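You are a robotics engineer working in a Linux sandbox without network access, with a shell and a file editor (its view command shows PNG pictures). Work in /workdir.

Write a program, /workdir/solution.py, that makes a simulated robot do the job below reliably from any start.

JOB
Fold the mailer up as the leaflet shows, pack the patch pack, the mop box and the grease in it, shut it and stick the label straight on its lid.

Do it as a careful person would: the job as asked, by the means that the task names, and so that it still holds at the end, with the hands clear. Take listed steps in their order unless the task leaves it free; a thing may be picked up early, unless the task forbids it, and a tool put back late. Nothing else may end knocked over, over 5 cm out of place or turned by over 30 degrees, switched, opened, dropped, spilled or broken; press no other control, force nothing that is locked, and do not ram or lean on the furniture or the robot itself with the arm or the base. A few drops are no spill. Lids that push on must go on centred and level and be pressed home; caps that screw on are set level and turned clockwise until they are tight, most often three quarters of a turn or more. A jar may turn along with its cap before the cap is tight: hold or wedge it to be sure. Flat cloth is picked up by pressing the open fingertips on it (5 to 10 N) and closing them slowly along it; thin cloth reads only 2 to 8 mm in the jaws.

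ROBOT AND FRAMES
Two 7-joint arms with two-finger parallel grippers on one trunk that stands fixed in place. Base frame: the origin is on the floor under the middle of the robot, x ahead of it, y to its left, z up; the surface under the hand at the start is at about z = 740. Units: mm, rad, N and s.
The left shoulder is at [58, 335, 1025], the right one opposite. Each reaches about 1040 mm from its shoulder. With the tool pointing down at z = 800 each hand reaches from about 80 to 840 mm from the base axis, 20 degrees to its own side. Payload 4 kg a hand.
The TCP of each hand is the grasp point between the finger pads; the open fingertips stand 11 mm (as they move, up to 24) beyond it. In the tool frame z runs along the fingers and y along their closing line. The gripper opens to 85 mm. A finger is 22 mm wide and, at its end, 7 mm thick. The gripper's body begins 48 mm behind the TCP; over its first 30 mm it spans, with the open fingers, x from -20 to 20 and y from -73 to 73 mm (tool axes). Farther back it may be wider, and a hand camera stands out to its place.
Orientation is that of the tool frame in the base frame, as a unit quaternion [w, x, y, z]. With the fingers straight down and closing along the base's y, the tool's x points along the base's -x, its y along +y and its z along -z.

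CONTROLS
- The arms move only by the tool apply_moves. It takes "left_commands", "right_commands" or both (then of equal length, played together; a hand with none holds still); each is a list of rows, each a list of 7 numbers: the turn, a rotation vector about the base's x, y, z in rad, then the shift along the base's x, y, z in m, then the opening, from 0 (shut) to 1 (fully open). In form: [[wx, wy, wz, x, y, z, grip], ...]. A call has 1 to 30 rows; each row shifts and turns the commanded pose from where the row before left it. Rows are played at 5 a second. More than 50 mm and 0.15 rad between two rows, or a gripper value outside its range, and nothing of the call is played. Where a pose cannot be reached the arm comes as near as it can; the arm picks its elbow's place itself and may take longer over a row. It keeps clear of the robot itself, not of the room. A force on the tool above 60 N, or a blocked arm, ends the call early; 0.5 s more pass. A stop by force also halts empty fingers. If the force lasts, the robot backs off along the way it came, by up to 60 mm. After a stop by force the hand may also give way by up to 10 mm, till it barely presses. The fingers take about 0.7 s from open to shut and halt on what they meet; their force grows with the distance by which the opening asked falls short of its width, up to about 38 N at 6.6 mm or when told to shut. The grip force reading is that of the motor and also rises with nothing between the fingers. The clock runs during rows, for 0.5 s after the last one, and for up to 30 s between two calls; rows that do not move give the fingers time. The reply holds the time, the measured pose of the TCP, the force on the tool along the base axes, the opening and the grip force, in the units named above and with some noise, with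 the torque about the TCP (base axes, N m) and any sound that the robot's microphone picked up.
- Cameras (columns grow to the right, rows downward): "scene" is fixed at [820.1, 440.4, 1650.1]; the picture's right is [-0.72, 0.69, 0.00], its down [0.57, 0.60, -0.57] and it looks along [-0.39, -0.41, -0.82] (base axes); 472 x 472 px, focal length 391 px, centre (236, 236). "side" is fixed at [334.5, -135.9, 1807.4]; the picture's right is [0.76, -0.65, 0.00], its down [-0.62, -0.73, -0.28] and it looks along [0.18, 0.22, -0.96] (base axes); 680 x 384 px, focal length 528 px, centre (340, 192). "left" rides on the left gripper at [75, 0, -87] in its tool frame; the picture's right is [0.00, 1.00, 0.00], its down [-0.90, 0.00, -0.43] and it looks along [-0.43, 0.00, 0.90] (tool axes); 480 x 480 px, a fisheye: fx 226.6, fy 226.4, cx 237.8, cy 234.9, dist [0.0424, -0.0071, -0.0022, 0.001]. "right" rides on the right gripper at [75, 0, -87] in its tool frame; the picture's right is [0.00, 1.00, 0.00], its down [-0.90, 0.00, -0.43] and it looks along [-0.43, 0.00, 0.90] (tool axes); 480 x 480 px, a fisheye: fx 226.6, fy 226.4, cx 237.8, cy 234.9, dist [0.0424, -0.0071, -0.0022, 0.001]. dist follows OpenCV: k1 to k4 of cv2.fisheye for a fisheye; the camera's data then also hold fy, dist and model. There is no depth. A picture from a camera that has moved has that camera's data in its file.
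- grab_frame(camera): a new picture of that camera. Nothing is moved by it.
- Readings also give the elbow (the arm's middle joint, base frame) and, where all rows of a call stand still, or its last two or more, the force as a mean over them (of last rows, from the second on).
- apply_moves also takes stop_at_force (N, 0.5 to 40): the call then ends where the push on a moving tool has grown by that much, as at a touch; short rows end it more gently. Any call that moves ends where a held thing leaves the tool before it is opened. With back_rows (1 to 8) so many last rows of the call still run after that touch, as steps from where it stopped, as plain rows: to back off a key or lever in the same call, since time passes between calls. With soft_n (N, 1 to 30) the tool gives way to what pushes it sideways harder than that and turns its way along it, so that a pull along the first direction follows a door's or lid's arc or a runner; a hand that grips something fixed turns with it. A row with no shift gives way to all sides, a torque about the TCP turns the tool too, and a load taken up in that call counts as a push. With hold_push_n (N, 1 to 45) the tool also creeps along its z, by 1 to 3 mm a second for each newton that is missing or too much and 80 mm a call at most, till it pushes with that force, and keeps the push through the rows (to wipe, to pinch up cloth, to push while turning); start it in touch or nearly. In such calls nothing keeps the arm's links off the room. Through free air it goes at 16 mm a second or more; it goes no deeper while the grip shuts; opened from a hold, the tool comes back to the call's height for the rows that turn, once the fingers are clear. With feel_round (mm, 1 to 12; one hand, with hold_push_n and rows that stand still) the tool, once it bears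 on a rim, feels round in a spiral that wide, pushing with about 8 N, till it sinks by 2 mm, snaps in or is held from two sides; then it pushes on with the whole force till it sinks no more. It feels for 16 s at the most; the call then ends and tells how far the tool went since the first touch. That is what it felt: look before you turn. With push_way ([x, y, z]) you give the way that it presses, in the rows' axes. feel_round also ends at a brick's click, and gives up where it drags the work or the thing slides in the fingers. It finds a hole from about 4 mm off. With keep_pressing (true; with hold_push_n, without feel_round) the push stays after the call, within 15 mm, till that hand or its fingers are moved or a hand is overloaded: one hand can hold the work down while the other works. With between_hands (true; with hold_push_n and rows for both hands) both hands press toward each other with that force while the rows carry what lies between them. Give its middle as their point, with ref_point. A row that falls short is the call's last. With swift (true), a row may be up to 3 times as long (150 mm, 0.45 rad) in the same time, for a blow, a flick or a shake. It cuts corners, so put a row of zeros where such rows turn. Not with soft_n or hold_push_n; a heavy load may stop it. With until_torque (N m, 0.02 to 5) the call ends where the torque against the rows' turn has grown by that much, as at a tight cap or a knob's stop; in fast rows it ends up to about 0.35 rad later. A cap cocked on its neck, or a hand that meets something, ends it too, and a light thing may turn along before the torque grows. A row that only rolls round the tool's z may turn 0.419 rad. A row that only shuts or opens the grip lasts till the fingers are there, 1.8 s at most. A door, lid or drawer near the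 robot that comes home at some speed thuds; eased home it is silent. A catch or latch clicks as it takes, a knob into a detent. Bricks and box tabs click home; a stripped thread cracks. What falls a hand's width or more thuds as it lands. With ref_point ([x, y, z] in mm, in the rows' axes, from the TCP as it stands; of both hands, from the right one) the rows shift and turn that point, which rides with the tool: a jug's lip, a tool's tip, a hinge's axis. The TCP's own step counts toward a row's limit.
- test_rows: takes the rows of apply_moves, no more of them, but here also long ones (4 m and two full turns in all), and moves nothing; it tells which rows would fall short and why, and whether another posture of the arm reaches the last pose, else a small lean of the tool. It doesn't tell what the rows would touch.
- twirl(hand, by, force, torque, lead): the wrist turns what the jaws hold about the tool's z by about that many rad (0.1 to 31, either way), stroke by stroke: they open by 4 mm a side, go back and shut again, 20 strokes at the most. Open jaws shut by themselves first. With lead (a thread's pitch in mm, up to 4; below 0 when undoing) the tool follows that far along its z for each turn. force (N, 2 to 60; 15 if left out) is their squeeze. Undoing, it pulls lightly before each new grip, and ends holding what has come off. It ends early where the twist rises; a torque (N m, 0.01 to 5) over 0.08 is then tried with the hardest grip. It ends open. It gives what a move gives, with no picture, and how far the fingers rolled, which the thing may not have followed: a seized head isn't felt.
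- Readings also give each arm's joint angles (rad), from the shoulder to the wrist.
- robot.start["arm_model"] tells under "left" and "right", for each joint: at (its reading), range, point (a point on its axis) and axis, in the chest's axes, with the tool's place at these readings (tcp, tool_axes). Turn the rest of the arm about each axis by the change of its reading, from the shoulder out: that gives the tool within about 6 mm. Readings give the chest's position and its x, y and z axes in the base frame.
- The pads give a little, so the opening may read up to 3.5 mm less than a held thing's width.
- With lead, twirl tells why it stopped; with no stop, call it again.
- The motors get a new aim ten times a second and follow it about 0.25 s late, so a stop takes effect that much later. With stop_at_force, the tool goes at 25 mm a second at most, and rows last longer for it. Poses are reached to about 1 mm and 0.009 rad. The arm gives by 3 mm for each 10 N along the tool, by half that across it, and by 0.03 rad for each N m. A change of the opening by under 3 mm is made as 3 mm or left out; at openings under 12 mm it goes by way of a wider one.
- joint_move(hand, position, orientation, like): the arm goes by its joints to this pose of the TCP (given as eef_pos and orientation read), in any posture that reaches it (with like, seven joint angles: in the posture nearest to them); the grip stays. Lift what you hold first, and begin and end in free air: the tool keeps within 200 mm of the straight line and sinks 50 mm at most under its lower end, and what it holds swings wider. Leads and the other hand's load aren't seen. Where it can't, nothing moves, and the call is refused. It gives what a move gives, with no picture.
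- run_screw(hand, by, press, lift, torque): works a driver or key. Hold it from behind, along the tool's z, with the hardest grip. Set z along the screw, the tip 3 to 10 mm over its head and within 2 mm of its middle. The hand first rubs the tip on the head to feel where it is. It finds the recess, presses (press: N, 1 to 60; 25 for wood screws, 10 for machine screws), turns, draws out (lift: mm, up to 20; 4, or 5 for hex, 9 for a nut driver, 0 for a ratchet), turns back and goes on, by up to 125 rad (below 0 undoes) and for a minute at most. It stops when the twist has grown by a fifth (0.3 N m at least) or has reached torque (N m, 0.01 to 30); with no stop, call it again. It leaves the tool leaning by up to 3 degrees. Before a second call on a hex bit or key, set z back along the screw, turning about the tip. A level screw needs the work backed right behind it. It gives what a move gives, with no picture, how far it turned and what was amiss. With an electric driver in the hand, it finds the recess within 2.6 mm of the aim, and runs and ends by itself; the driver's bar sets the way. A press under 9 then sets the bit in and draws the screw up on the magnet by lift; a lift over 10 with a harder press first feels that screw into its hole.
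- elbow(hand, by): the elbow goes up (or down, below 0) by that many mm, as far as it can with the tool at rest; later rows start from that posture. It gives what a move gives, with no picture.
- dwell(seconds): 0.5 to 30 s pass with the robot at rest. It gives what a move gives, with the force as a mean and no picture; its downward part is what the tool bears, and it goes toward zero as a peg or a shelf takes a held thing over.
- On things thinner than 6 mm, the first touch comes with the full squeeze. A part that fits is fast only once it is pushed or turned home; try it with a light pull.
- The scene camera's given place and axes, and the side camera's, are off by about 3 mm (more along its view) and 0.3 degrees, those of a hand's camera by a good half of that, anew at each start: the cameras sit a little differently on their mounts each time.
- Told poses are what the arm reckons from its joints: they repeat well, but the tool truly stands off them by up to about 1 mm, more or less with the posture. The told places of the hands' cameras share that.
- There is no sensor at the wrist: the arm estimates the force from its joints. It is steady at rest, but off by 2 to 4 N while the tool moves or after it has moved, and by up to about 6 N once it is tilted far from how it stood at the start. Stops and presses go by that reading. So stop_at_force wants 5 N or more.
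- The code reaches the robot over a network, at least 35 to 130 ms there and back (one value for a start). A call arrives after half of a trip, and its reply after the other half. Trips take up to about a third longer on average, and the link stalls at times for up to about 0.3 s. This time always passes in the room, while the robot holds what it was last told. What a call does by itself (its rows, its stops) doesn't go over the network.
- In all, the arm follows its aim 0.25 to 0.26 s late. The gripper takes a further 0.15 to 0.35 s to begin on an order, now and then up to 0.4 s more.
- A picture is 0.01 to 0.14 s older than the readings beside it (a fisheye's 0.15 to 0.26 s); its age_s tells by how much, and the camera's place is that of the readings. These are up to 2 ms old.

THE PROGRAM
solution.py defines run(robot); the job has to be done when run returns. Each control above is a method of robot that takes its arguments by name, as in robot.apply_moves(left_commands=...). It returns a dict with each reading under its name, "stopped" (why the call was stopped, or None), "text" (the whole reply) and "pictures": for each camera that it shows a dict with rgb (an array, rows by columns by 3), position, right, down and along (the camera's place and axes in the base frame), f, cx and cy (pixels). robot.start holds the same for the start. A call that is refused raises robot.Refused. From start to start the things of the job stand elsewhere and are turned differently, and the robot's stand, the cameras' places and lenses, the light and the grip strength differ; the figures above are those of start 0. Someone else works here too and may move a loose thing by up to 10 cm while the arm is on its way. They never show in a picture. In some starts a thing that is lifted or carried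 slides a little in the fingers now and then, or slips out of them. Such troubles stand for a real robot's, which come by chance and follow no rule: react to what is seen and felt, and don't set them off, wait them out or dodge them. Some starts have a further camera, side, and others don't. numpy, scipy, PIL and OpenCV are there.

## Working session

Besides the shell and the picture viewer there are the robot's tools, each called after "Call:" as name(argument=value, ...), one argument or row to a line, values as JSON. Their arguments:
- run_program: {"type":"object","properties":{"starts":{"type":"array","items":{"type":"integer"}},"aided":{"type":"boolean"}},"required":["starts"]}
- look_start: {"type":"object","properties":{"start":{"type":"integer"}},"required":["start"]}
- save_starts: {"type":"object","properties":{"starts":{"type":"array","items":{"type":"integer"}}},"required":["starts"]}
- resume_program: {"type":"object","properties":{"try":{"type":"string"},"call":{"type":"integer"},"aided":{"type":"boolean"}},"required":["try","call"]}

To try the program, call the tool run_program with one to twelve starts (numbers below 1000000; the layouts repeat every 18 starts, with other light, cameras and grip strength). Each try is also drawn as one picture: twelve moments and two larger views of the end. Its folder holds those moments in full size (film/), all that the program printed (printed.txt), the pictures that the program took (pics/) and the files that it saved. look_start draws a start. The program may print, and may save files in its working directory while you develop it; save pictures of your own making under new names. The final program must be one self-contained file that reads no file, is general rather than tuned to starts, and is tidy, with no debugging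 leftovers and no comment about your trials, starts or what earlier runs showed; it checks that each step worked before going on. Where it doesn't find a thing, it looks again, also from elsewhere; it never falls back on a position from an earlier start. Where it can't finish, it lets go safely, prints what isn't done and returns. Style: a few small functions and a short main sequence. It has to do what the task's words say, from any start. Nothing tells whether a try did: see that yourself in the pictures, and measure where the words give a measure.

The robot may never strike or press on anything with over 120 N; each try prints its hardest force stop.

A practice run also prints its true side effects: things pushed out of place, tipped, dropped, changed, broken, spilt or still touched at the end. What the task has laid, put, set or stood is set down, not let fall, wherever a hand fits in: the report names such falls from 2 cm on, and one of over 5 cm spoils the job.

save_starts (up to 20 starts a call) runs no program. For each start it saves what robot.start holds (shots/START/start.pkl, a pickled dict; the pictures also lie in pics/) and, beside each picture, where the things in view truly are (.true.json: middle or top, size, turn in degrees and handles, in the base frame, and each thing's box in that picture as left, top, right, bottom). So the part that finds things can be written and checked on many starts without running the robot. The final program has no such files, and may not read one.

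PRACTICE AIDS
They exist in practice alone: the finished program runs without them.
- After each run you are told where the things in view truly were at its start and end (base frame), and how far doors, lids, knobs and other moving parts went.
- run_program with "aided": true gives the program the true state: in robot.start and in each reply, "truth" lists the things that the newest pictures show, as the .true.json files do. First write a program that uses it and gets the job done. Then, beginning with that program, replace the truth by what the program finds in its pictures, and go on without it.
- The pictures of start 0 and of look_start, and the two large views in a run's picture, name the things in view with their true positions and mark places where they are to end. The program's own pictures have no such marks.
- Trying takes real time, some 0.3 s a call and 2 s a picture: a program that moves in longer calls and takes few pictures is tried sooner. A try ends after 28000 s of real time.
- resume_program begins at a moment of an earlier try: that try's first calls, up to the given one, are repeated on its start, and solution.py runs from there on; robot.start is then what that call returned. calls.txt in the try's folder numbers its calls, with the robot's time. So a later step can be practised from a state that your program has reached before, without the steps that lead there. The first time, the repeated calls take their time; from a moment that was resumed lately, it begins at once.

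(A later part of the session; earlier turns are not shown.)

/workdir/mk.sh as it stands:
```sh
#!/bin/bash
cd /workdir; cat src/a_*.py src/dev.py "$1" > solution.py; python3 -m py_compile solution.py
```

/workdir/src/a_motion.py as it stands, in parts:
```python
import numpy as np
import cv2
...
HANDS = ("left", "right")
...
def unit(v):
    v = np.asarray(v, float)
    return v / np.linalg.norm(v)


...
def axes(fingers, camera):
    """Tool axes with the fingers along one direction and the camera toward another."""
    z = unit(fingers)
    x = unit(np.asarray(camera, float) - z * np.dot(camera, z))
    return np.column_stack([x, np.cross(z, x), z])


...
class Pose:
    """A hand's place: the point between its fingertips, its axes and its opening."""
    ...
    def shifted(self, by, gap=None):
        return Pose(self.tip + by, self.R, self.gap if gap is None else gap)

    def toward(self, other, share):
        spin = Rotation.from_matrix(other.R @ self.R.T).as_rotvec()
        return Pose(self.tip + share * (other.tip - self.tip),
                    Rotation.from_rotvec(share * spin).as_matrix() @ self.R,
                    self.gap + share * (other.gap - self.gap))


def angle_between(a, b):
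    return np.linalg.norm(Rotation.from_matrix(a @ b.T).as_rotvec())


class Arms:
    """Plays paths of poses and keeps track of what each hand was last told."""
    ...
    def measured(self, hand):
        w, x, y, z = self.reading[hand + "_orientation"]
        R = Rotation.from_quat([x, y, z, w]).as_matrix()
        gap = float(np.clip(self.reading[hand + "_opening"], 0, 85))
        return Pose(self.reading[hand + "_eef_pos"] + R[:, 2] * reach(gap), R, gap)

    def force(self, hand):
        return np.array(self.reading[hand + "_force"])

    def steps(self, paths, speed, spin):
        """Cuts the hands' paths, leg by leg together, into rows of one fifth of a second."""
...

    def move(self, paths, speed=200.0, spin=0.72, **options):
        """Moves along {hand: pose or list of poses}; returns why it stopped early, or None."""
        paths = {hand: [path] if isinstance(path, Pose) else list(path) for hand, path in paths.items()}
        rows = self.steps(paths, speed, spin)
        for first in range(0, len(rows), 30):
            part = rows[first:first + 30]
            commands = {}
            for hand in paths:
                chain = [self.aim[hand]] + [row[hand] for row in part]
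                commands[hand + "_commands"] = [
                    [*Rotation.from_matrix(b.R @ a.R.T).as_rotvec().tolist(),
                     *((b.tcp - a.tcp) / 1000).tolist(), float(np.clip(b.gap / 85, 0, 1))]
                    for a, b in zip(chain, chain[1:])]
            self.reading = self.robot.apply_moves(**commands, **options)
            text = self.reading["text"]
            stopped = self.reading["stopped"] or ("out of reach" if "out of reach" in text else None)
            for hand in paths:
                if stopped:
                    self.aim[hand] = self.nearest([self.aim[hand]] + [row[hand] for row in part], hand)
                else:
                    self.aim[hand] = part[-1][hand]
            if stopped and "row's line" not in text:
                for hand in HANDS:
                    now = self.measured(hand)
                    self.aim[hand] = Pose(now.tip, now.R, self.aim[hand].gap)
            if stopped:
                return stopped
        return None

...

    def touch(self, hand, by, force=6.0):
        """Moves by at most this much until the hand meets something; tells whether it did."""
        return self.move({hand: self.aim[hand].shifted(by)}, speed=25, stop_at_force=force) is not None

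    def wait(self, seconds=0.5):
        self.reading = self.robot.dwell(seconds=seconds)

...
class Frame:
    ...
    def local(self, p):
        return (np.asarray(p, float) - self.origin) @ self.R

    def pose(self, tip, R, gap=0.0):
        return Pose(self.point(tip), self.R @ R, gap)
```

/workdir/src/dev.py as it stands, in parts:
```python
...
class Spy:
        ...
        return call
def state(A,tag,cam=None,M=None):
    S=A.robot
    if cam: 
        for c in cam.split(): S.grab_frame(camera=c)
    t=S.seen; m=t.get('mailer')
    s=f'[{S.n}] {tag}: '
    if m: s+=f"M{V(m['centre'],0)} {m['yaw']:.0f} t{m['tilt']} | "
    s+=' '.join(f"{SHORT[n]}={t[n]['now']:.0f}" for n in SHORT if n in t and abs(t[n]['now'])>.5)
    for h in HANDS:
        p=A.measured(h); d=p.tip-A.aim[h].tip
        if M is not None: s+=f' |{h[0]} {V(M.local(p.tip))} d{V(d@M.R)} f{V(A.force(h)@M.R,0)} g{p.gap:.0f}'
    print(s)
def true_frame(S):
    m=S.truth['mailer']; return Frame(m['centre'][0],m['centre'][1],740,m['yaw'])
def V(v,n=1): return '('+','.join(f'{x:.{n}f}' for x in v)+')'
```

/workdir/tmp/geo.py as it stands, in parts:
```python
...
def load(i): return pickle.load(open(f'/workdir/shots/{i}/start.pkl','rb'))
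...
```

```bash
cd /workdir; python3 - <<'E'
s=open('src/a_motion.py').read()
a=s.index('    def move(self'); b=s.index('    def touch(self')
s=s[:a]+'''    def play(self, rows, options):
        """Plays up to thirty rows in one call; returns why it ended early, or None."""
        commands = {}
        for hand in rows[0]:
            chain = [self.aim[hand]] + [row[hand] for row in rows]
            commands[hand + "_commands"] = [
                [*Rotation.from_matrix(b.R @ a.R.T).as_rotvec().tolist(),
                 *((b.tcp - a.tcp) / 1000).tolist(), float(np.clip(b.gap / 85, 0, 1))]
                for a, b in zip(chain, chain[1:])]
        self.reading = self.robot.apply_moves(**commands, **options)
        text = self.reading["text"]
        stopped = self.reading["stopped"] or (text[text.find("out of reach"):] if "out of reach" in text else None)
        for hand in rows[0]:
            self.aim[hand] = self.nearest([self.aim[hand]] + [row[hand] for row in rows], hand) if stopped else rows[-1][hand]
        if stopped and "row's line" not in text:
            for hand in HANDS:
                now = self.measured(hand)
                self.aim[hand] = Pose(now.tip, now.R, self.aim[hand].gap)
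        return stopped

    def move(self, paths, speed=200.0, spin=0.72, **options):
        """Moves along {hand: pose or list of poses}; returns why it stopped early, or None."""
        paths = {hand: [path] if isinstance(path, Pose) else list(path) for hand, path in paths.items()}
        rows = self.steps(paths, speed, spin)
        while rows:
            stopped = self.play(rows[:30], options)
            if stopped and "left the tool" in stopped:
                done = int(re.search(r"in row (\\d+)", self.reading["text"]).group(1))
                rows = self.steps({hand: [row[hand] for row in rows[done - 1:]] for hand in paths}, 1.05 * speed, 1.05 * spin)
            elif stopped:
                return stopped
            else:
                rows = rows[30:]
        return None

    def nearest(self, chain, hand):
        """The pose on an interrupted path at which the hand came to rest."""
        now = self.measured(hand)
        fine = [a.toward(b, s) for a, b in zip(chain, chain[1:]) for s in np.linspace(0, 1, 41)]
        return min(fine, key=lambda p: np.linalg.norm(p.tcp - now.tcp) + 60 * angle_between(p.R, now.R))

'''+s[b:]
s=s.replace('import numpy as np','import re\nimport numpy as np',1)
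open('src/a_motion.py','w').write(s)
s=open('src/dev.py').read()
s=s.replace("s+=f\"M{V(m['centre'],0)} {m['yaw']:.0f} t{m['tilt']} | \"","s+=f\"M{V(M.local(m['centre']) if M else m['centre'],0)} {m['yaw']-(M.yaw if M else 0):.0f} t{m['tilt']} | \"")
s=s.replace("{V(M.local(p.tip))} d{V(d@M.R)} f{V(A.force(h)@M.R,0)} g{p.gap:.0f}","{V(M.local(p.tip),0)} d{V(d@M.R,0)} f{V(A.force(h)@M.R,0)}")
s=s.replace("def state(A,tag,cam=None,M=None):","def state(A,tag,cam=None,M=None,hands=HANDS):").replace("    for h in HANDS:\n        p=A.measured","    for h in hands:\n        p=A.measured")
open('src/dev.py','w').write(s)
E
cat > tmp/e1.py <<'E'
def lean(u,v,camera):
    "fingers down, the hand leaning by u and v degrees toward these axes"
    return axes(-np.array([np.tan(np.radians(u)),np.tan(np.radians(v)),1]),camera)
def against(M,point,normal,R,gap=0):
    n=unit(normal); return M.pose(np.asarray(point)+n*(11*abs(R[:,0]@n)+(gap/2+7.3)*abs(R[:,1]@n)),R,gap)
def run(robot):
    S=Spy(robot); A=Arms(S); M=true_frame(S)
    D=axes(-Z,-Y); F=axes(-Z,Y)
    st=lambda t,c=None,h=HANDS: state(A,t,c,M,h)
    A.move({'right':[M.pose([200,60,200],axes(-Z,-X),70),M.pose([0,92,100],F,70)],'left':[M.pose([-100,-135,200],D,40),M.pose([0,-135,100],D,40)]})
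    A.move({'right':M.pose([0,92,12],F,70),'left':M.pose([0,-135,10],D,40)})
    A.touch('right',-20*Z); A.touch('left',-20*Z)
    z0=M.local(A.measured('left').tip)[2]
    A.move({'right':A.aim['right'].shifted(-10*Z)})
    st('start','left')
    def P(a,r):
        a=np.radians(a); return M.pose([0,56.5-r*np.cos(a)-11,z0-2+r*np.sin(a)],D,40)
    A.move({'left':[P(0,178),P(0,160)]},speed=40); st('push')
    for a in (10,20,30,40,50):
        A.move({'left':[P(b,160) for b in (a-5,a)]},speed=100); st(f'a{a}',h=['left'])
    A.move({'left':[P(b,160) for b in (40,30,25)]+[P(22,200)]},speed=150); st('rel',h=['left'])
    RP=lean(-25,-40,[1,1,0])
    A.move({'left':[M.pose([-45,-160,50],axes(-Z,X)),M.pose([-45,-160,20],RP),M.pose([-45,-103,12],RP)]})
    A.move({'right':[M.pose([0,92,40],F,70),M.pose([35,14,40],F,70)]})
    A.move({'right':M.pose([35,14,-9],F,70)},speed=50); st('prop','left')
    def Q(a):
        r=np.interp(a,[20,50],[47,45]); R=lean(-25,np.interp(a,[60,150],[-40,-15]),[1,1,0]); a=np.radians(a)
        n=np.array([0,-np.sin(a),-np.cos(a)])
        return against(M,np.array([-45,-56.5-r*np.cos(a),1.4+r*np.sin(a)])+1.4*n,n,R)
    def to(a,b): A.move({'left':[Q(c) for c in np.linspace(a,b,abs(b-a)//8+2)]},speed=120)
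    last=35
    for top,back in ((60,60),(90,35),(120,50),(150,65),(165,70),(175,75)):
        to(last,top); st(f'{top}',h=['left']); to(top,back); st('rel',h=[]); last=back
    A.wait(20); st('later',h=[])
E
./mk.sh tmp/e1.py
```

```text
(no output)
```

Call:
run_program(
  starts=[2],
  aided=true,
)

```text
start 2: the program ran to its end; ended at 80 s after 31 calls; force stops 0; side effects: order box is still touched; picture: runs/018_start2/film.png
truly, at the start (base frame, mm): mailer middle [513.0, 11.0, 741.0], turned -86.0 degrees; patch pack middle [447.0, 342.0, 749.0], turned -74.0 degrees; mailer inside top [517.0, 12.0, 743.0], turned -86.0 degrees; mop box middle [643.0, 298.0, 748.0], turned 56.0 degrees; grease middle [442.0, -358.0, 750.0], turned 132.0 degrees; label middle [603.0, -298.0, 816.0], turned -112.0 degrees; mailer left wall top middle [503.0, 171.0, 742.0], turned to -0.0 degrees (shut 90.0, open 0.0); mailer left outer wall middle [505.0, 139.0, 741.0], turned to 0.0 degrees (shut 90.0, open 0.0); mailer left inner wall middle [501.0, 203.0, 742.0], turned to -0.0 degrees (shut 90.0, open 0.0); mailer left back ear middle [589.0, 136.0, 742.0], turned to 0.0 degrees (shut 90.0, open 0.0); mailer left front ear middle [421.0, 126.0, 741.0], turned to -0.0 degrees (shut 90.0, open 0.0); mailer right inner wall middle [525.0, -180.0, 741.0], turned to 0.0 degrees (shut 90.0, open 0.0); mailer right wall top middle [523.0, -148.0, 741.0], turned to 0.0 degrees (shut 90.0, open 0.0); mailer right outer wall middle [521.0, -116.0, 741.0], turned to -0.0 degrees (shut 90.0, open 0.0); mailer right front ear middle [436.0, -113.0, 741.0], turned to -0.0 degrees (shut 90.0, open 0.0); mailer left lid wing middle [676.0, 130.0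, 742.0], turned to 0.0 degrees (shut 90.0, open 0.0)
truly, at the end (base frame, mm): mailer middle [519.0, 14.0, 741.0], turned -87.0 degrees; patch pack middle [447.0, 342.0, 749.0], turned -74.0 degrees; mailer inside top [523.0, 14.0, 743.0], turned -87.0 degrees; mop box middle [643.0, 298.0, 748.0], turned 56.0 degrees; grease middle [442.0, -358.0, 750.0], turned 132.0 degrees; label middle [603.0, -298.0, 816.0], turned -112.0 degrees; mailer front wall middle [433.0, 9.0, 742.0], turned to 0.2 degrees (shut 90.0, open 0.0); mailer back wall middle [604.0, 19.0, 741.0], turned to 0.0 degrees (shut 90.0, open 0.0); mailer left front ear middle [428.0, 129.0, 742.0], turned to 0.0 degrees (shut 90.0, open 0.0); mailer right outer wall middle [526.0, -113.0, 742.0], turned to 0.1 degrees (shut 90.0, open 0.0); mailer right back ear middle [609.0, -101.0, 742.0], turned to 0.3 degrees (shut 90.0, open 0.0); mailer right wall top middle [528.0, -146.0, 742.0], turned to -0.0 degrees (shut 90.0, open 0.0); mailer right front ear middle [441.0, -111.0, 742.0], turned to -0.0 degrees (shut 90.0, open 0.0); mailer left outer wall middle [511.0, 141.0, 742.0], turned to 0.0 degrees (shut 90.0, open 0.0); mailer right inner wall middle [529.0, -178.0, 742.0], turned to -0.0 degrees (shut 90.0, open 0.0); mailer left wall top middle [510.0, 173.0, 742.0], turned to -0.0 degrees (shut 90.0, open 0.0)
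truly, parts that move: mailer left wall top turns from 90 (shut) to 0 (open) degrees: -0 at the start, -0 to -0 on the way, -0 at the end; mailer left outer wall turns from 90 (shut) to 0 (open) degrees: 0 at the start, 0 to 0.2 on the way, 0 at the end; mailer left inner wall turns from 90 (shut) to 0 (open) degrees: -0 at the start, -0 to -0 on the way, -0 at the end; mailer left back ear turns from 90 (shut) to 0 (open) degrees: 0 at the start, 0 to 0.3 on the way, 0.2 at the end; mailer left front ear turns from 90 (shut) to 0 (open) degrees: -0 at the start, -0 to -0 on the way, 0 at the end; mailer right inner wall turns from 90 (shut) to 0 (open) degrees: 0 at the start, 0 to 0 on the way, -0 at the end; mailer right wall top turns from 90 (shut) to 0 (open) degrees: 0 at the start, 0 to 0 on the way, -0 at the end; mailer right outer wall turns from 90 (shut) to 0 (open) degrees: -0 at the start, -0 to 0.2 on the way, 0.1 at the end
   [3] stopped in row 4 (right hand): touch
   [4] stopped in row 4 (left hand): touch
[6] start: M(0,0,2) 0 t0 |  |l (0,-136,0) d(0,-1,0) f(1,-1,-1) |r (-0,92,3) d(-0,-0,10) f(0,-4,14)
[7] push: M(0,4,2) 0 t0 |  |l (1,-122,-0) d(1,-7,2) f(1,-12,6) |r (0,95,3) d(0,3,10) f(-0,2,13)
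[8] a10: M(-2,6,9) -1 t7 | F=2 B=7 |l (-0,-118,24) d(-0,-6,-2) f(1,-9,-1)
   [9] left hand out of reach, approached as far as the arm can: row 2 (row 2: the arm would meet the other arm; short by 7.0 mm and 0.0 rad)
[9] a20: M(-2,7,15) -1 t13 | F=5 B=13 |l (-0,-114,44) d(0,0,0) f(1,-10,-1)
   [10] left hand out of reach, approached as far as the arm can: row 1 (row 1: the arm would meet the other arm; short by 13.0 mm and 0.0 rad)
[10] a30: M(-2,7,15) -1 t13 | F=5 B=13 |l (0,-113,44) d(0,0,0) f(2,-9,-1)
   [11] left hand out of reach, approached as far as the arm can: row 1 (row 1: the arm would meet the other arm; short by 18.0 mm and 0.0 rad)
[11] a40: M(-2,7,15) -1 t13 | F=5 B=13 |l (0,-113,44) d(0,0,0) f(2,-9,-2)
   [12] left hand out of reach, approached as far as the arm can: row 1 (row 1: the arm would meet the other arm; short by 16.0 mm and 0.0 rad)
[12] a50: M(-2,7,15) -1 t13 | F=5 B=13 |l (0,-113,44) d(0,0,0) f(2,-9,-1)
   [13] left hand out of reach, approached as far as the arm can: row 1 (row 1: the arm would meet the other arm; short by 22.0 mm and 0.0 rad)
[13] rel: M(-2,7,15) -1 t13 | F=5 B=13 |l (-0,-114,45) d(0,0,0) f(2,-9,-1)
   [14] left hand out of reach, approached as far as the arm can: row 18 (row 18: joint 4 at its end (1 is at the shoulder); short by 5.0 mm and 0.122 rad)
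   [15] stopped in row 3 (right hand): the held thing left the tool; the commanded pose is now the measured one
[18] prop: M(-3,5,1) -1 t0 |  |l (-45,-154,29) d(-0,-0,0) f(2,0,-3) |r (34,14,3) d(-1,0,12) f(3,-5,20)
[19] 60: M(-3,5,1) -1 t0 |  |l (-44,-92,34) d(1,-0,0) f(1,0,-2)
[20] rel: M(-3,5,1) -1 t0 | 
[21] 90: M(-3,5,1) -1 t0 |  |l (-45,-69,47) d(-0,0,0) f(1,-1,-3)
[22] rel: M(-3,5,1) -1 t0 | 
[23] 120: M(-3,5,1) -1 t0 |  |l (-44,-42,44) d(1,-1,-0) f(1,-1,-2)
[24] rel: M(-3,5,1) -1 t0 | 
[25] 150: M(-3,5,1) -1 t0 |  |l (-45,-21,29) d(0,-1,0) f(0,-1,-2)
[26] rel: M(-3,5,1) -1 t0 | 
[27] 165: M(-3,5,1) -1 t0 |  |l (-45,-16,19) d(0,-1,-0) f(1,0,-1)
[28] rel: M(-3,5,1) -1 t0 | 
[29] 175: M(-3,5,1) -1 t0 |  |l (-45,-13,12) d(-0,-1,-0) f(1,-1,-1)
[30] rel: M(-3,5,1) -1 t0 | 
[31] later: M(-3,6,1) -1 t0 |
```

```bash
cd /workdir; cat >> src/dev.py <<'E'
def run(robot):
    S=Spy(robot)
    try: main(S)
    finally: pickle.dump(S.log,open('log.pkl','wb'))
E
sed -i 's/^def run(robot):/def main(S):/; s/S=Spy(robot); A=Arms/A=Arms/' tmp/e1.py
python3 - <<'E'
s=open('/workdir/tmp/e1.py').read()
s=s.replace("F=axes(-Z,Y)","F=lean(30,0,-X)")
s=s.replace("[M.pose([200,60,200],axes(-Z,-X),70),M.pose([0,92,100],F,70)]","[M.pose([200,60,200],axes(-Z,-X),70),M.pose([-10,108,100],F,70)]").replace("M.pose([0,92,12],F,70)","M.pose([-10,108,16],F,70)")
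s=s.replace("M.pose([0,-135,100],D,40)","M.pose([-40,-135,100],D,20)").replace("M.pose([0,-135,10],D,40)","M.pose([-40,-135,10],D,20)")
s=s.replace("M.pose([0,56.5-r*np.cos(a)-11,z0-2+r*np.sin(a)],D,40)","M.pose([-40,56.5-r*np.cos(a)-11,z0-1+r*np.sin(a)],D,20)")
s=s.replace("RP=lean(-25,-40,[1,1,0])","RP=lean(-25,-35,[1,1,0])").replace("[-40,-15]","[-35,-10]")
s=s.replace("[M.pose([0,92,40],F,70),M.pose([35,14,40],F,70)]","[M.pose([-10,108,50],F,70),M.pose([10,29,50],F,35)]").replace("M.pose([35,14,-9],F,70)","M.pose([10,29,-5],F,35)")
open('/workdir/tmp/e1.py','w').write(s)
E
./mk.sh tmp/e1.py
```

```text
(no output)
```

Call:
run_program(
  starts=[2],
  aided=true,
)

```text
start 2: the program ran to its end; ended at 80 s after 30 calls; force stops 0; side effects: order box is still touched; picture: runs/019_start2/film.png
truly, at the start (base frame, mm): mailer middle [513.0, 11.0, 741.0], turned -86.0 degrees; patch pack middle [447.0, 342.0, 749.0], turned -74.0 degrees; mailer inside top [517.0, 12.0, 743.0], turned -86.0 degrees; mop box middle [643.0, 298.0, 748.0], turned 56.0 degrees; grease middle [442.0, -358.0, 750.0], turned 132.0 degrees; label middle [603.0, -298.0, 816.0], turned -112.0 degrees; mailer left wall top middle [503.0, 171.0, 742.0], turned to -0.0 degrees (shut 90.0, open 0.0); mailer left outer wall middle [505.0, 139.0, 741.0], turned to 0.0 degrees (shut 90.0, open 0.0); mailer left inner wall middle [501.0, 203.0, 742.0], turned to -0.0 degrees (shut 90.0, open 0.0); mailer left back ear middle [589.0, 136.0, 742.0], turned to 0.0 degrees (shut 90.0, open 0.0); mailer left front ear middle [421.0, 126.0, 741.0], turned to -0.0 degrees (shut 90.0, open 0.0); mailer right inner wall middle [525.0, -180.0, 741.0], turned to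 0.0 degrees (shut 90.0, open 0.0); mailer right wall top middle [523.0, -148.0, 741.0], turned to 0.0 degrees (shut 90.0, open 0.0); mailer right outer wall middle [521.0, -116.0, 741.0], turned to -0.0 degrees (shut 90.0, open 0.0); mailer right front ear middle [436.0, -113.0, 741.0], turned to -0.0 degrees (shut 90.0, open 0.0); mailer left lid wing middle [676.0, 130.0, 742.0], turned to 0.0 degrees (shut 90.0, open 0.0)
truly, at the end (base frame, mm): mailer middle [521.0, 13.0, 741.0], turned -87.0 degrees; patch pack middle [447.0, 342.0, 749.0], turned -74.0 degrees; mailer inside top [525.0, 13.0, 743.0], turned -87.0 degrees; mop box middle [643.0, 298.0, 748.0], turned 56.0 degrees; grease middle [442.0, -358.0, 750.0], turned 132.0 degrees; label middle [603.0, -298.0, 816.0], turned -112.0 degrees; mailer back wall middle [606.0, 18.0, 743.0], turned to 3.6 degrees (shut 90.0, open 0.0); mailer front wall middle [436.0, 8.0, 742.0], turned to 1.1 degrees (shut 90.0, open 0.0); mailer left front ear middle [430.0, 128.0, 742.0], turned to 0.0 degrees (shut 90.0, open 0.0); mailer right outer wall middle [528.0, -114.0, 742.0], turned to 0.5 degrees (shut 90.0, open 0.0); mailer right back ear middle [612.0, -101.0, 743.0], turned to 0.0 degrees (shut 90.0, open 0.0); mailer left outer wall middle [513.0, 140.0, 742.0], turned to 0.6 degrees (shut 90.0, open 0.0); mailer right wall top middle [530.0, -146.0, 742.0], turned to -0.0 degrees (shut 90.0, open 0.0); mailer right front ear middle [444.0, -112.0, 742.0], turned to 0.0 degrees (shut 90.0, open 0.0); mailer lid middle [690.0, 23.0, 744.0], turned to -4.3 degrees (shut 90.0, open 0.0); mailer left back ear middle [598.0, 138.0, 743.0], turned to 0.1 degrees (shut 90.0, open 0.0)
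truly, parts that move: mailer left wall top turns from 90 (shut) to 0 (open) degrees: -0 at the start, -0 to -0 on the way, 0 at the end; mailer left outer wall turns from 90 (shut) to 0 (open) degrees: 0 at the start, 0 to 0.7 on the way, 0.6 at the end; mailer left inner wall turns from 90 (shut) to 0 (open) degrees: -0 at the start, -0 to -0 on the way, -0 at the end; mailer left back ear turns from 90 (shut) to 0 (open) degrees: 0 at the start, 0 to 0.1 on the way, 0.1 at the end; mailer left front ear turns from 90 (shut) to 0 (open) degrees: -0 at the start, -0 to -0 on the way, 0 at the end; mailer right inner wall turns from 90 (shut) to 0 (open) degrees: 0 at the start, 0 to 0 on the way, 0 at the end; mailer right wall top turns from 90 (shut) to 0 (open) degrees: 0 at the start, 0 to 0 on the way, -0 at the end; mailer right outer wall turns from 90 (shut) to 0 (open) degrees: -0 at the start, -0 to 0.6 on the way, 0.5 at the end
   [3] stopped in row 4 (right hand): touch
   [4] stopped in row 4 (left hand): touch
[6] start: M(0,0,1) 0 t0 |  |l (-40,-134,-0) d(-0,1,0) f(0,-1,-0) |r (-10,108,8) d(-0,0,10) f(1,-2,12)
[7] push: M(-1,5,2) 0 t0 |  |l (-40,-120,-0) d(-0,-5,1) f(-1,-10,2) |r (-10,111,8) d(-0,3,10) f(-1,2,10)
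[8] a10: M(-1,7,9) -1 t8 | F=2 B=8 |l (-41,-117,26) d(-1,-5,-1) f(2,-8,-2)
[9] a20: M(-0,8,17) -1 t16 | F=6 B=15 |l (-41,-111,52) d(-1,-6,-1) f(0,-10,-1)
[10] a30: M(-0,12,26) -1 t25 | F=7 B=25 |l (-41,-99,79) d(-1,-6,-0) f(-0,-11,1)
[11] a40: M(-1,17,34) -1 t34 | F=8 B=34 |l (-41,-84,103) d(-1,-6,2) f(-1,-11,4)
[12] a50: M(-0,24,41) -1 t44 | F=8 B=44 |l (-40,-63,125) d(-0,-6,4) f(-0,-13,9)
[13] rel: M(-0,10,16) 0 t15 | F=1 B=15 lO=1 |l (-41,-140,74) d(-1,-0,0) f(1,-1,-1)
   [14] left hand out of reach, approached as far as the arm can: row 17 (row 17: joint 4 at its end (1 is at the shoulder); short by 4.0 mm and 0.087 rad)
[17] prop: M(-1,7,1) -1 t0 | F=1 B=4 lid=-4 lO=1 rO=1 |l (-45,-161,27) d(0,-1,0) f(2,0,-3) |r (10,26,8) d(-0,-3,13) f(7,-7,38)
[18] 60: M(-1,7,1) -1 t0 | F=1 B=4 lid=-4 lO=1 rO=1 |l (-45,-92,34) d(0,-1,1) f(1,-0,-2)
[19] rel: M(-1,7,1) -1 t0 | F=1 B=4 lid=-4 lO=1 rO=1
[20] 90: M(-1,7,1) -1 t0 | F=1 B=4 lid=-4 lO=1 rO=1 |l (-45,-70,47) d(-0,-0,1) f(0,0,-3)
[21] rel: M(-1,7,1) -1 t0 | F=1 B=4 lid=-4 lO=1 rO=1
[22] 120: M(-1,7,1) -1 t0 | F=1 B=4 lid=-4 lO=1 rO=1 |l (-45,-43,46) d(0,-1,1) f(1,-0,-3)
[23] rel: M(-1,7,1) -1 t0 | F=1 B=4 lid=-4 lO=1 rO=1
[24] 150: M(-1,7,1) -1 t0 | F=1 B=4 lO=1 rO=1 |l (-45,-20,28) d(0,-0,-1) f(1,-1,-1)
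[25] rel: M(-1,7,1) -1 t0 | F=1 B=4 lid=-4 lO=1 rO=1
[26] 165: M(-1,7,1) -1 t0 | F=1 B=4 lO=1 rO=1 |l (-45,-14,19) d(-0,0,0) f(1,-1,-0)
[27] rel: M(-1,7,1) -1 t0 | F=1 B=4 lid=-4 lO=1 rO=1
[28] 175: M(-2,7,1) -1 t0 | F=1 B=4 lO=1 rO=1 |l (-45,-12,12) d(0,-0,-0) f(1,-1,-2)
[29] rel: M(-2,7,1) -1 t0 | F=1 B=4 lid=-4 lO=1 rO=1
[30] later: M(-1,8,1) -1 t0 | F=1 B=4 lid=-4 lO=1
```

```bash
cd /workdir; cat > tmp/arm.py <<'E'
import sys; sys.path.insert(0,'/workdir/src'); sys.path.insert(0,'/workdir/tmp')
import numpy as np, pickle
from scipy.spatial.transform import Rotation as Rot
from a_motion import *
from hand import *
MODEL=pickle.load(open('/workdir/shots/5/start.pkl','rb'))['arm_model']
CH=np.array([0,0,1024.8])
def fk(h,q):
    m=MODEL[h]; R=np.eye(3); t=np.zeros(3); pts=[]; ax=[]
    for i in range(7):
        p=np.array(m['point'][i]); a=np.array(m['axis'][i]); pts.append(R@p+t+CH); ax.append(R@a)
        Ri=Rot.from_rotvec(a/np.linalg.norm(a)*(q[i]-m['at'][i])).as_matrix()
        t=t+R@(p-Ri@p); R=R@Ri
    return R@np.array(m['tcp'])+t+CH, R@np.array(m['tool_axes']).T, np.array(pts), np.array(ax)
def swivel(h,pts):
    S,E,W=pts[1],pts[3],pts[5]; d=unit(W-S); up=unit(Z-d*d[2]); out=np.cross(up,d)*(1 if h=='left' else -1); e=E-S
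    return np.degrees(np.arctan2(e@out,e@up))
def ik(h,pose,q0,sw=None,it=60):
    q=np.array(q0,float)
    for _ in range(it):
        p,R,pts,ax=fk(h,q)
        e=np.r_[(pose.tcp-p)/300,Rot.from_matrix(pose.R@R.T).as_rotvec()]
        J=np.vstack([np.cross(ax,p-pts).T/300,ax.T])
        if sw is not None:
            s0=swivel(h,pts); g=[(swivel(h,fk(h,q+1e-4*np.eye(7)[i])[2])-s0)/1e-4 if i<4 else 0 for i in range(7)]
            J=np.vstack([J,np.radians(g)]); e=np.r_[e,np.radians(sw-s0)]
        if np.abs(e).max()<2e-4: break
        dq=J.T@np.linalg.solve(J@J.T+1e-4*np.eye(len(e)),e); q+=dq*min(1,.3/np.abs(dq).max())
    return q,np.abs(e).max()
def segdist(a,b,c,d):
    s=np.linspace(0,1,25)[:,None]; P=a+s*(b-a); Q=c+s*(d-c); return np.linalg.norm(P[:,None]-Q[None],axis=2).min()
def chain(h,q):
    p,R,pts,ax=fk(h,q); return [pts[1],pts[3],pts[5],p-R[:,2]*90]
def armdist(ql,qr):
    a,b=chain('left',ql),chain('right',qr)
    return min((segdist(a[i],a[i+1],b[j],b[j+1]),'UFH'[i]+'UFH'[j]) for i in range(3) for j in range(3))
if __name__=='__main__':
    np.set_printoptions(precision=2,suppress=True,linewidth=200)
    for n,name,r in pickle.load(open(sys.argv[1]+'/log.pkl','rb')):
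        if len(sys.argv)>2 and str(n) not in sys.argv[2:]: continue
        s=f'{n:3d} '
        for h in HANDS:
            q=r[h+'_joint angles']; p,R,pts,ax=fk(h,q)
            s+=f"{np.array(q)} sw{swivel(h,pts):4.0f} d{np.linalg.norm(pts[5]-pts[1]):4.0f} Ey{pts[3][1]:5.0f} | "
        d=armdist(r['left_joint angles'],r['right_joint angles']); print(s,f'{d[0]:.0f}{d[1]}')
E
python3 tmp/arm.py runs/019_start2 1 2 7 12 13 14 15 17 18 22 28
```

```text
  1 [ 0.35  0.58 -0.56  1.83  0.4   0.85  1.96] sw  19 d 455 Ey  257 | [ 0.07  1.   -0.58  1.17 -0.01  0.9   1.27] sw  29 d 615 Ey -312 |  258HH
  2 [ 0.43  0.74 -0.45  1.91  0.54  0.62  1.85] sw  18 d 433 Ey  218 | [ 0.06  1.13 -0.58  1.21  0.01  0.75  1.33] sw  31 d 606 Ey -313 |  257HH
  7 [ 0.4   0.78 -0.46  1.87  0.55  0.63  1.88] sw  19 d 444 Ey  220 | [ 0.06  1.14 -0.58  1.21  0.01  0.73  1.34] sw  31 d 606 Ey -312 |  244HH
 12 [ 0.25  0.65 -0.6   1.6   0.41  1.02  2.1 ] sw  22 d 515 Ey  274 | [ 0.06  1.14 -0.58  1.21  0.01  0.72  1.34] sw  31 d 606 Ey -313 |  223HH
 13 [ 0.36  0.62 -0.57  1.87  0.47  0.78  1.89] sw  20 d 442 Ey  251 | [ 0.06  1.14 -0.58  1.22  0.01  0.72  1.34] sw  31 d 605 Ey -313 |  277HH
 14 [ 0.58  0.68 -0.43  2.53 -0.65 -0.68  0.74] sw  16 d 243 Ey  191 | [ 0.06  1.14 -0.58  1.22  0.01  0.72  1.34] sw  31 d 605 Ey -313 |  341HH
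 15 [ 0.58  0.68 -0.43  2.53 -0.64 -0.68  0.74] sw  16 d 242 Ey  191 | [-0.03  0.95 -0.62  1.57 -0.01  0.59  1.31] sw  29 d 524 Ey -346 |  275HH
 18 [ 0.15  1.01 -0.94  2.51 -0.76 -1.2   0.99] sw  45 d 247 Ey  286 | [-0.02  1.02 -0.62  1.55  0.01  0.55  1.33] sw  30 d 528 Ey -345 |  236HH
 22 [-0.15  0.82 -0.88  2.2  -1.11 -0.41  1.48] sw  36 d 342 Ey  384 | [-0.02  1.02 -0.62  1.55  0.01  0.55  1.33] sw  30 d 528 Ey -345 |  192HH
 28 [ 0.48  0.73  0.18  2.03 -1.5   0.43  1.71] sw  -6 d 399 Ey  206 | [-0.02  1.02 -0.62  1.55  0.01  0.55  1.33] sw  30 d 528 Ey -345 |  168HH
```

View /workdir/runs/019_start2/film.png

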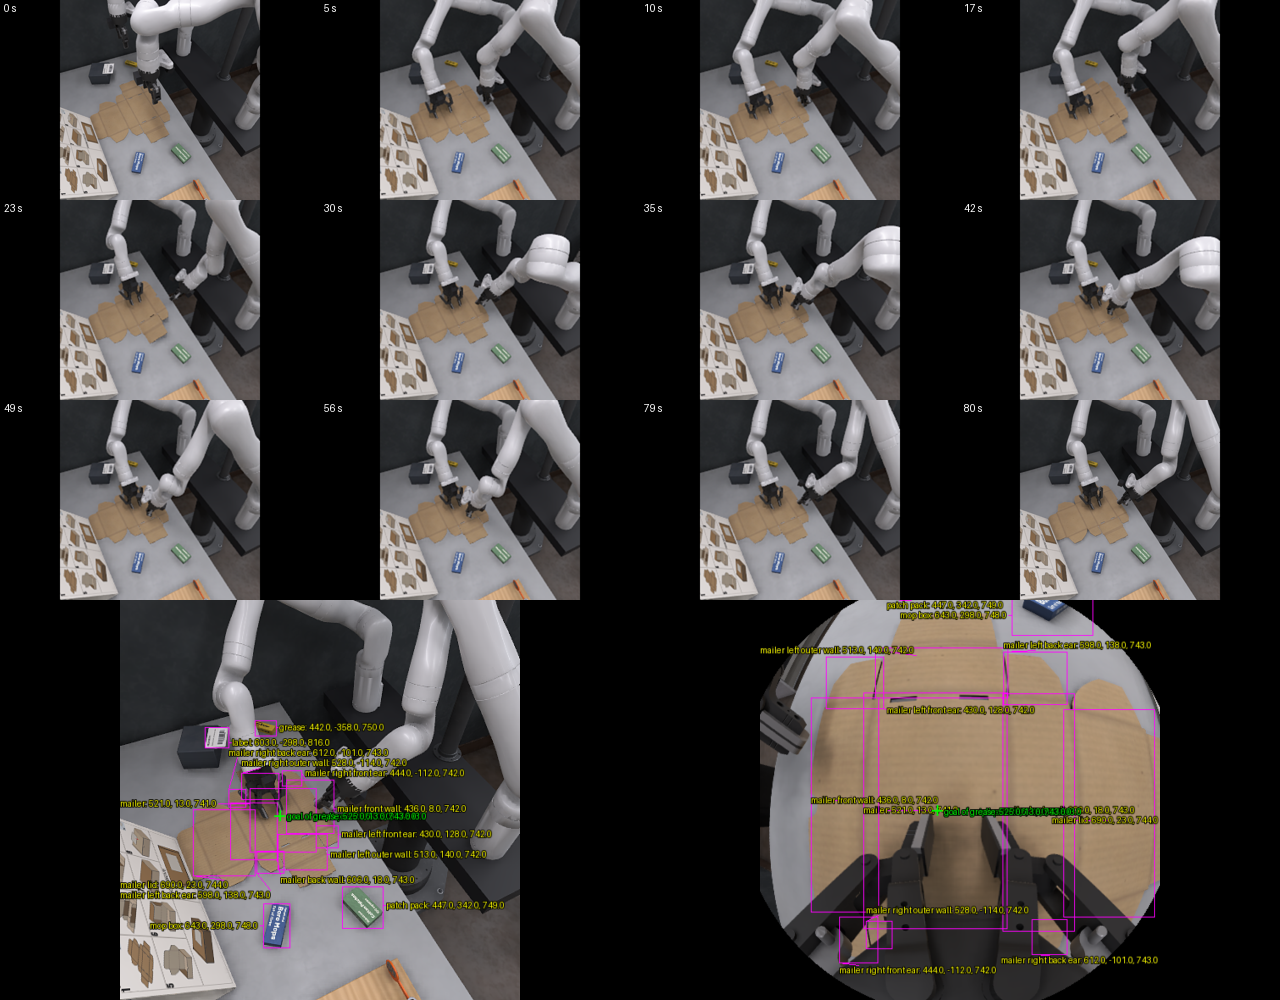

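```bash
cd /workdir; python3 - <<'E'
s=open('src/a_motion.py').read()
s=s.replace('''    def wait(self''','''    def press(self, hand, force, way=-Z):
        """Presses from where the hand is and keeps the push until the hand is moved."""
        self.play([{hand: self.aim[hand]}] * 8, dict(hold_push_n=force, push_way=list(way), keep_pressing=True))

    def release(self, hand, by=30 * Z):
        """Draws a pressing hand back and takes its place anew from the readings."""
        self.move({hand: self.aim[hand].shifted(by)})
        now = self.measured(hand)
        self.aim[hand] = Pose(now.tip, now.R, self.aim[hand].gap)

    def wait(self''')
open('src/a_motion.py','w').write(s)
E
cat > tmp/e1.py <<'E'
def lean(u,v,camera):
    "fingers down, the hand leaning by u and v degrees toward these axes"
    return axes(-np.array([np.tan(np.radians(u)),np.tan(np.radians(v)),1]),camera)
def against(M,point,normal,R,gap=0):
    n=unit(normal); return M.pose(np.asarray(point)+n*(11*abs(R[:,0]@n)+(gap/2+7.3)*abs(R[:,1]@n)),R,gap)
def main(S):
    A=Arms(S); M=true_frame(S)
    D=axes(-Z,-Y); F=lean(30,0,-X)
    st=lambda t,c=None,h=HANDS: state(A,t,c,M,h)
    A.move({'right':[M.pose([200,60,200],axes(-Z,-X),70),M.pose([-10,108,100],F,70)],'left':[M.pose([-100,-135,200],D,20),M.pose([-40,-135,100],D,20)]})
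    A.move({'right':against(M,[-10,108,6],Z,F,70),'left':M.pose([-40,-135,10],D,20)})
    A.press('right',20)
    st('start','left')
    def P(a,r):
        a=np.radians(a); return M.pose([-40,56.5-r*np.cos(a)-11,-1+r*np.sin(a)],D,20)
    A.move({'left':[P(0,178),P(0,160)]},speed=40); st('push')
    A.move({'left':[P(b,160) for b in range(5,56,5)]},speed=100); st('top')
    A.move({'left':[P(b,160) for b in (45,35,25)]+[P(22,200)]},speed=150); st('rel',h=['left'])
    RP=lean(0,-38,X)
    A.move({'left':[M.pose([-45,-160,50],axes(-Z,X)),M.pose([-45,-150,20],RP),M.pose([-45,-98,7],RP)]})
    A.release('right'); st('freed')
    A.move({'right':[against(M,[0,29,45],Z,F,35)]})
    A.move({'right':against(M,[0,29,6],Z,F,35)},speed=50); A.press('right',25); st('prop','left')
    M=true_frame(S)
    def Q(a):
        r=45; R=lean(np.interp(a,[60,150],[0,-15]),np.interp(a,[60,150],[-38,-20]),X); a=np.radians(a)
        n=np.array([0,-np.sin(a),-np.cos(a)])
        return against(M,np.array([-45,-56.5-r*np.cos(a),1.4+r*np.sin(a)])+1.4*n,n,R)
    def to(a,b): A.move({'left':[Q(c) for c in np.linspace(a,b,abs(b-a)//8+2)]},speed=120)
    last=25
    for top,back in ((60,60),(90,35),(120,50),(150,65),(165,70),(175,75)):
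        to(last,top); st(f'{top}'); to(top,back); st('rel',h=[]); last=back
    A.wait(20); st('later',h=[])
E
./mk.sh tmp/e1.py
```

```text
(no output)
```

Call:
run_program(
  starts=[9],
  aided=true,
)

```text
start 9: the program ran to its end; ended at 81 s after 27 calls; force stops 0; side effects: order box is still touched; order box front is still touched; picture: runs/020_start9/film.png
truly, at the start (base frame, mm): mailer middle [416.0, -9.0, 741.0], turned -94.0 degrees; patch pack middle [390.0, 305.0, 749.0], turned -128.0 degrees; mailer inside top [420.0, -9.0, 743.0], turned -94.0 degrees; mop box middle [498.0, 259.0, 748.0], turned 5.0 degrees; grease middle [549.0, -260.0, 750.0], turned 65.0 degrees; label middle [421.0, -470.0, 816.0], turned -54.0 degrees; mailer right inner wall middle [404.0, -200.0, 741.0], turned to 0.0 degrees (shut 90.0, open 0.0); mailer right back ear middle [492.0, -134.0, 741.0], turned to 0.0 degrees (shut 90.0, open 0.0); mailer right wall top middle [406.0, -168.0, 741.0], turned to 0.0 degrees (shut 90.0, open 0.0); mailer right outer wall middle [408.0, -136.0, 741.0], turned to -0.0 degrees (shut 90.0, open 0.0); mailer right lid wing middle [579.0, -128.0, 741.0], turned to 0.0 degrees (shut 90.0, open 0.0); label feeder middle [464.0, -439.0, 777.0], turned -54.0 degrees; mailer right front ear middle [324.0, -123.0, 741.0], turned to -0.0 degrees (shut 90.0, open 0.0); mailer back wall middle [501.0, -14.0, 741.0], turned to -0.0 degrees (shut 90.0, open 0.0); mailer left wall top middle [426.0, 151.0, 741.0], turned to 0.0 degrees (shut 90.0, open 0.0); mailer left outer wall middle [424.0, 118.0, 741.0], turned to -0.0 degrees (shut 90.0, open 0.0)
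truly, at the end (base frame, mm): mailer middle [430.0, -9.0, 741.0], turned -98.0 degrees; patch pack middle [390.0, 305.0, 749.0], turned -128.0 degrees; mailer inside top [434.0, -9.0, 743.0], turned -98.0 degrees; mop box middle [498.0, 259.0, 748.0], turned 5.0 degrees; grease middle [549.0, -260.0, 750.0], turned 65.0 degrees; label middle [421.0, -470.0, 816.0], turned -54.0 degrees; mailer front wall middle [397.0, -4.0, 758.0], turned to 145.0 degrees (shut 90.0, open 0.0); mailer back wall middle [514.0, -21.0, 750.0], turned to 16.1 degrees (shut 90.0, open 0.0); mailer left front ear middle [406.0, 113.0, 767.0], turned to -29.0 degrees (shut 90.0, open 0.0); mailer right outer wall middle [412.0, -135.0, 742.0], turned to 0.1 degrees (shut 90.0, open 0.0); mailer right front ear middle [373.0, -118.0, 767.0], turned to -29.0 degrees (shut 90.0, open 0.0); mailer right back ear middle [495.0, -139.0, 749.0], turned to 0.1 degrees (shut 90.0, open 0.0); mailer lid middle [593.0, -32.0, 773.0], turned to -0.2 degrees (shut 90.0, open 0.0); mailer left outer wall middle [448.0, 117.0, 742.0], turned to 0.3 degrees (shut 90.0, open 0.0); mailer left back ear middle [529.0, 98.0, 749.0], turned to 0.1 degrees (shut 90.0, open 0.0); mailer right wall top middle [407.0, -167.0, 742.0], turned to -0.1 degrees (shut 90.0, open 0.0)
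truly, parts that move: mailer right inner wall turns from 90 (shut) to 0 (open) degrees: 0 at the start, 0 to 0 on the way, 0 at the end; mailer right back ear turns from 90 (shut) to 0 (open) degrees: 0 at the start, 0 to 0.1 on the way, 0.1 at the end; mailer right wall top turns from 90 (shut) to 0 (open) degrees: 0 at the start, -0.1 to 0 on the way, -0.1 at the end; mailer right outer wall turns from 90 (shut) to 0 (open) degrees: -0 at the start, -0 to 1.4 on the way, 0.1 at the end; mailer right lid wing turns from 90 (shut) to 0 (open) degrees: 0 at the start, 0 to 0.4 on the way, 0.4 at the end; mailer right front ear turns from 90 (shut) to 0 (open) degrees: -0 at the start, -41.7 to -0 on the way, -29 at the end; mailer back wall turns from 90 (shut) to 0 (open) degrees: -0 at the start, -0 to 47.9 on the way, 16.1 at the end; mailer left wall top turns from 90 (shut) to 0 (open) degrees: 0 at the start, 0 to 0 on the way, -0 at the end
[4] start: M(0,0,2) 0 t0 |  |l (-40,-135,10) d(-0,0,0) f(2,0,1) |r (-10,109,8) d(-0,1,-4) f(4,-2,19)
[5] push: M(-0,5,2) 0 t0 |  |l (-41,-121,0) d(-1,-6,1) f(-1,-12,6) |r (-10,112,7) d(-0,4,-4) f(3,-1,17)
[6] top: M(-1,26,44) 0 t48 | F=11 B=48 lO=1 |l (-41,-52,135) d(-1,-6,5) f(-6,-13,14) |r (-11,114,8) d(-1,6,-4) f(3,2,19)
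[7] rel: M(-1,10,18) 0 t17 | F=1 B=17 lO=2 |l (-40,-140,74) d(-0,0,0) f(0,1,1)
   [9] stopped in row 1 (right hand): the held thing left the tool; the commanded pose is now the measured one
[10] freed: M(-1,10,18) 0 t17 | F=1 B=17 lO=1 |l (-46,-98,7) d(-0,-0,-0) f(-0,0,0) |r (-10,108,42) d(0,0,0) f(-1,1,-2)
[14] prop: M(-2,9,1) -1 t0 | F=28 B=16 lO=1 rO=1 |l (-46,-98,6) d(-0,-0,-1) f(-1,-2,-4) |r (-1,30,8) d(-1,1,-4) f(3,-2,24)
[15] 60: M(-0,1,1) 0 t0 | F=62 B=16 lO=1 rO=1 |l (-45,-87,35) d(-0,-0,-1) f(-1,-2,-4) |r (-1,22,8) d(-2,2,-4) f(2,-1,25)
[16] rel: M(-0,1,1) 0 t0 | F=62 B=16 lO=1 rO=1
[17] 90: M(-0,1,1) 0 t0 | F=87 B=16 lO=1 rO=1 |l (-45,-66,46) d(0,-2,0) f(1,-3,-2) |r (-1,22,8) d(-2,2,-4) f(2,-1,25)
[18] rel: M(-0,1,1) 0 t0 | F=44 B=16 lO=1 rO=1
[19] 120: M(-0,1,1) 0 t0 | F=114 B=16 lO=1 rO=1 |l (-45,-42,44) d(0,-2,0) f(-1,-3,1) |r (-1,22,8) d(-2,2,-4) f(2,-1,25)
[20] rel: M(-0,1,1) 0 t0 | F=57 B=16 lO=1 rO=1
[21] 150: M(0,6,1) -3 t0 | F=124 B=16 rO=1 |l (-44,-28,38) d(1,-8,10) f(-5,-18,25) |r (0,29,8) d(-1,9,-4) f(2,11,23)
[22] rel: M(0,6,1) -3 t0 | F=65 B=16 rO=1
[23] 165: M(0,6,1) -3 t0 | F=144 B=16 lFE=-15 rFE=-15 |l (-43,-17,28) d(2,-3,11) f(0,-9,25) |r (0,30,7) d(-1,10,-4) f(3,8,25)
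[24] rel: M(0,6,1) -3 t0 | F=145 B=16 lFE=-24 rFE=-24
[25] 175: M(0,6,1) -3 t0 | F=151 B=16 lFE=-42 rFE=-42 |l (-44,-17,23) d(1,-4,12) f(-5,-11,28) |r (1,30,7) d(-1,10,-4) f(2,8,24)
[26] rel: M(1,5,1) -3 t0 | F=145 B=16 lFE=-29 rFE=-29
[27] later: M(1,5,1) -3 t0 | F=145 B=16 lFE=-29 rFE=-29
```

```bash
cd /workdir; ls runs/020_start9/film runs/020_start9/pics; python3 - <<'E'
import cv2
im=cv2.imread('runs/020_start9/film.png'); print(im.shape); cv2.imwrite('tmp/a.png',im[600:])
E
```

```text
runs/020_start9/film:
00_0s.png
01_5s.png
02_12s.png
03_21s.png
04_28s.png
05_34s.png
06_40s.png
07_46s.png
08_53s.png
09_60s.png
10_81s.png
11_81s.png

runs/020_start9/pics:
000_left.json
000_left.png
000_right.json
000_right.png
000_scene.json
000_scene.png
000_side.json
000_side.png
005_left.json
005_left.png
018_left.json
018_left.png
(1000, 1280, 3)
```

View /workdir/tmp/a.png

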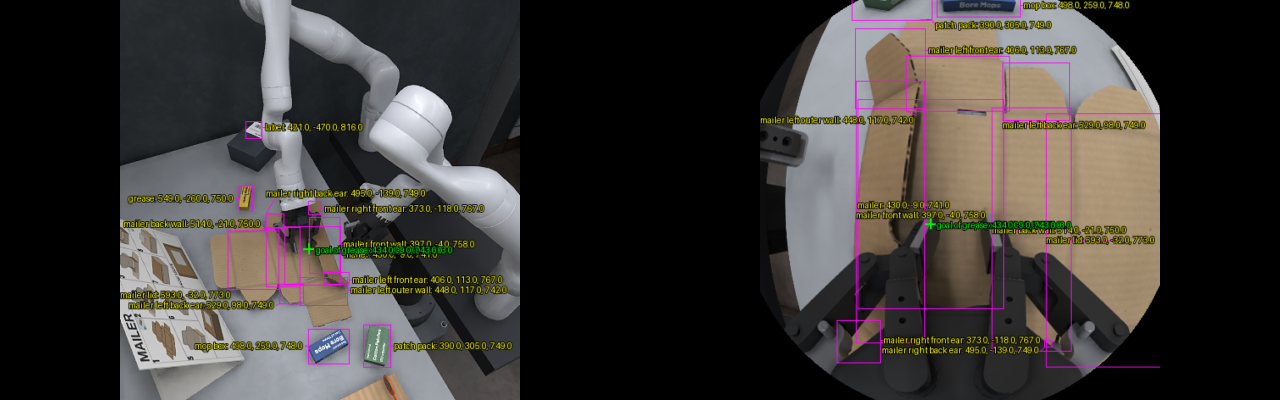

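```bash
cd /workdir; python3 - <<'E'
s=open('/workdir/tmp/e1.py').read()
s=s.replace("[0,29,45],Z,F,35","[0,44,45],Z,F,14").replace("[0,29,6],Z,F,35","[0,44,6],Z,F,14").replace("A.press('right',25)","A.press('right',28)")
s=s.replace("""    for top,back in ((60,60),(90,35),(120,50),(150,65),(165,70),(175,75)):
        to(last,top); st(f'{top}'); to(top,back); st('rel',h=[]); last=back
    A.wait(20); st('later',h=[])""","""    for top,back,w in ((120,50,0),(120,50,0),(120,50,15),(132,55,0),(142,60,0),(152,65,0),(162,70,0),(175,75,0)):
        to(last,top)
        if w: A.wait(w)
        st(f'{top}',h=['left']); to(top,back); st('rel',h=[]); last=back
    A.wait(20); st('later',h=[])""")
open('/workdir/tmp/e1.py','w').write(s)
E
./mk.sh tmp/e1.py
```

```text
(no output)
```

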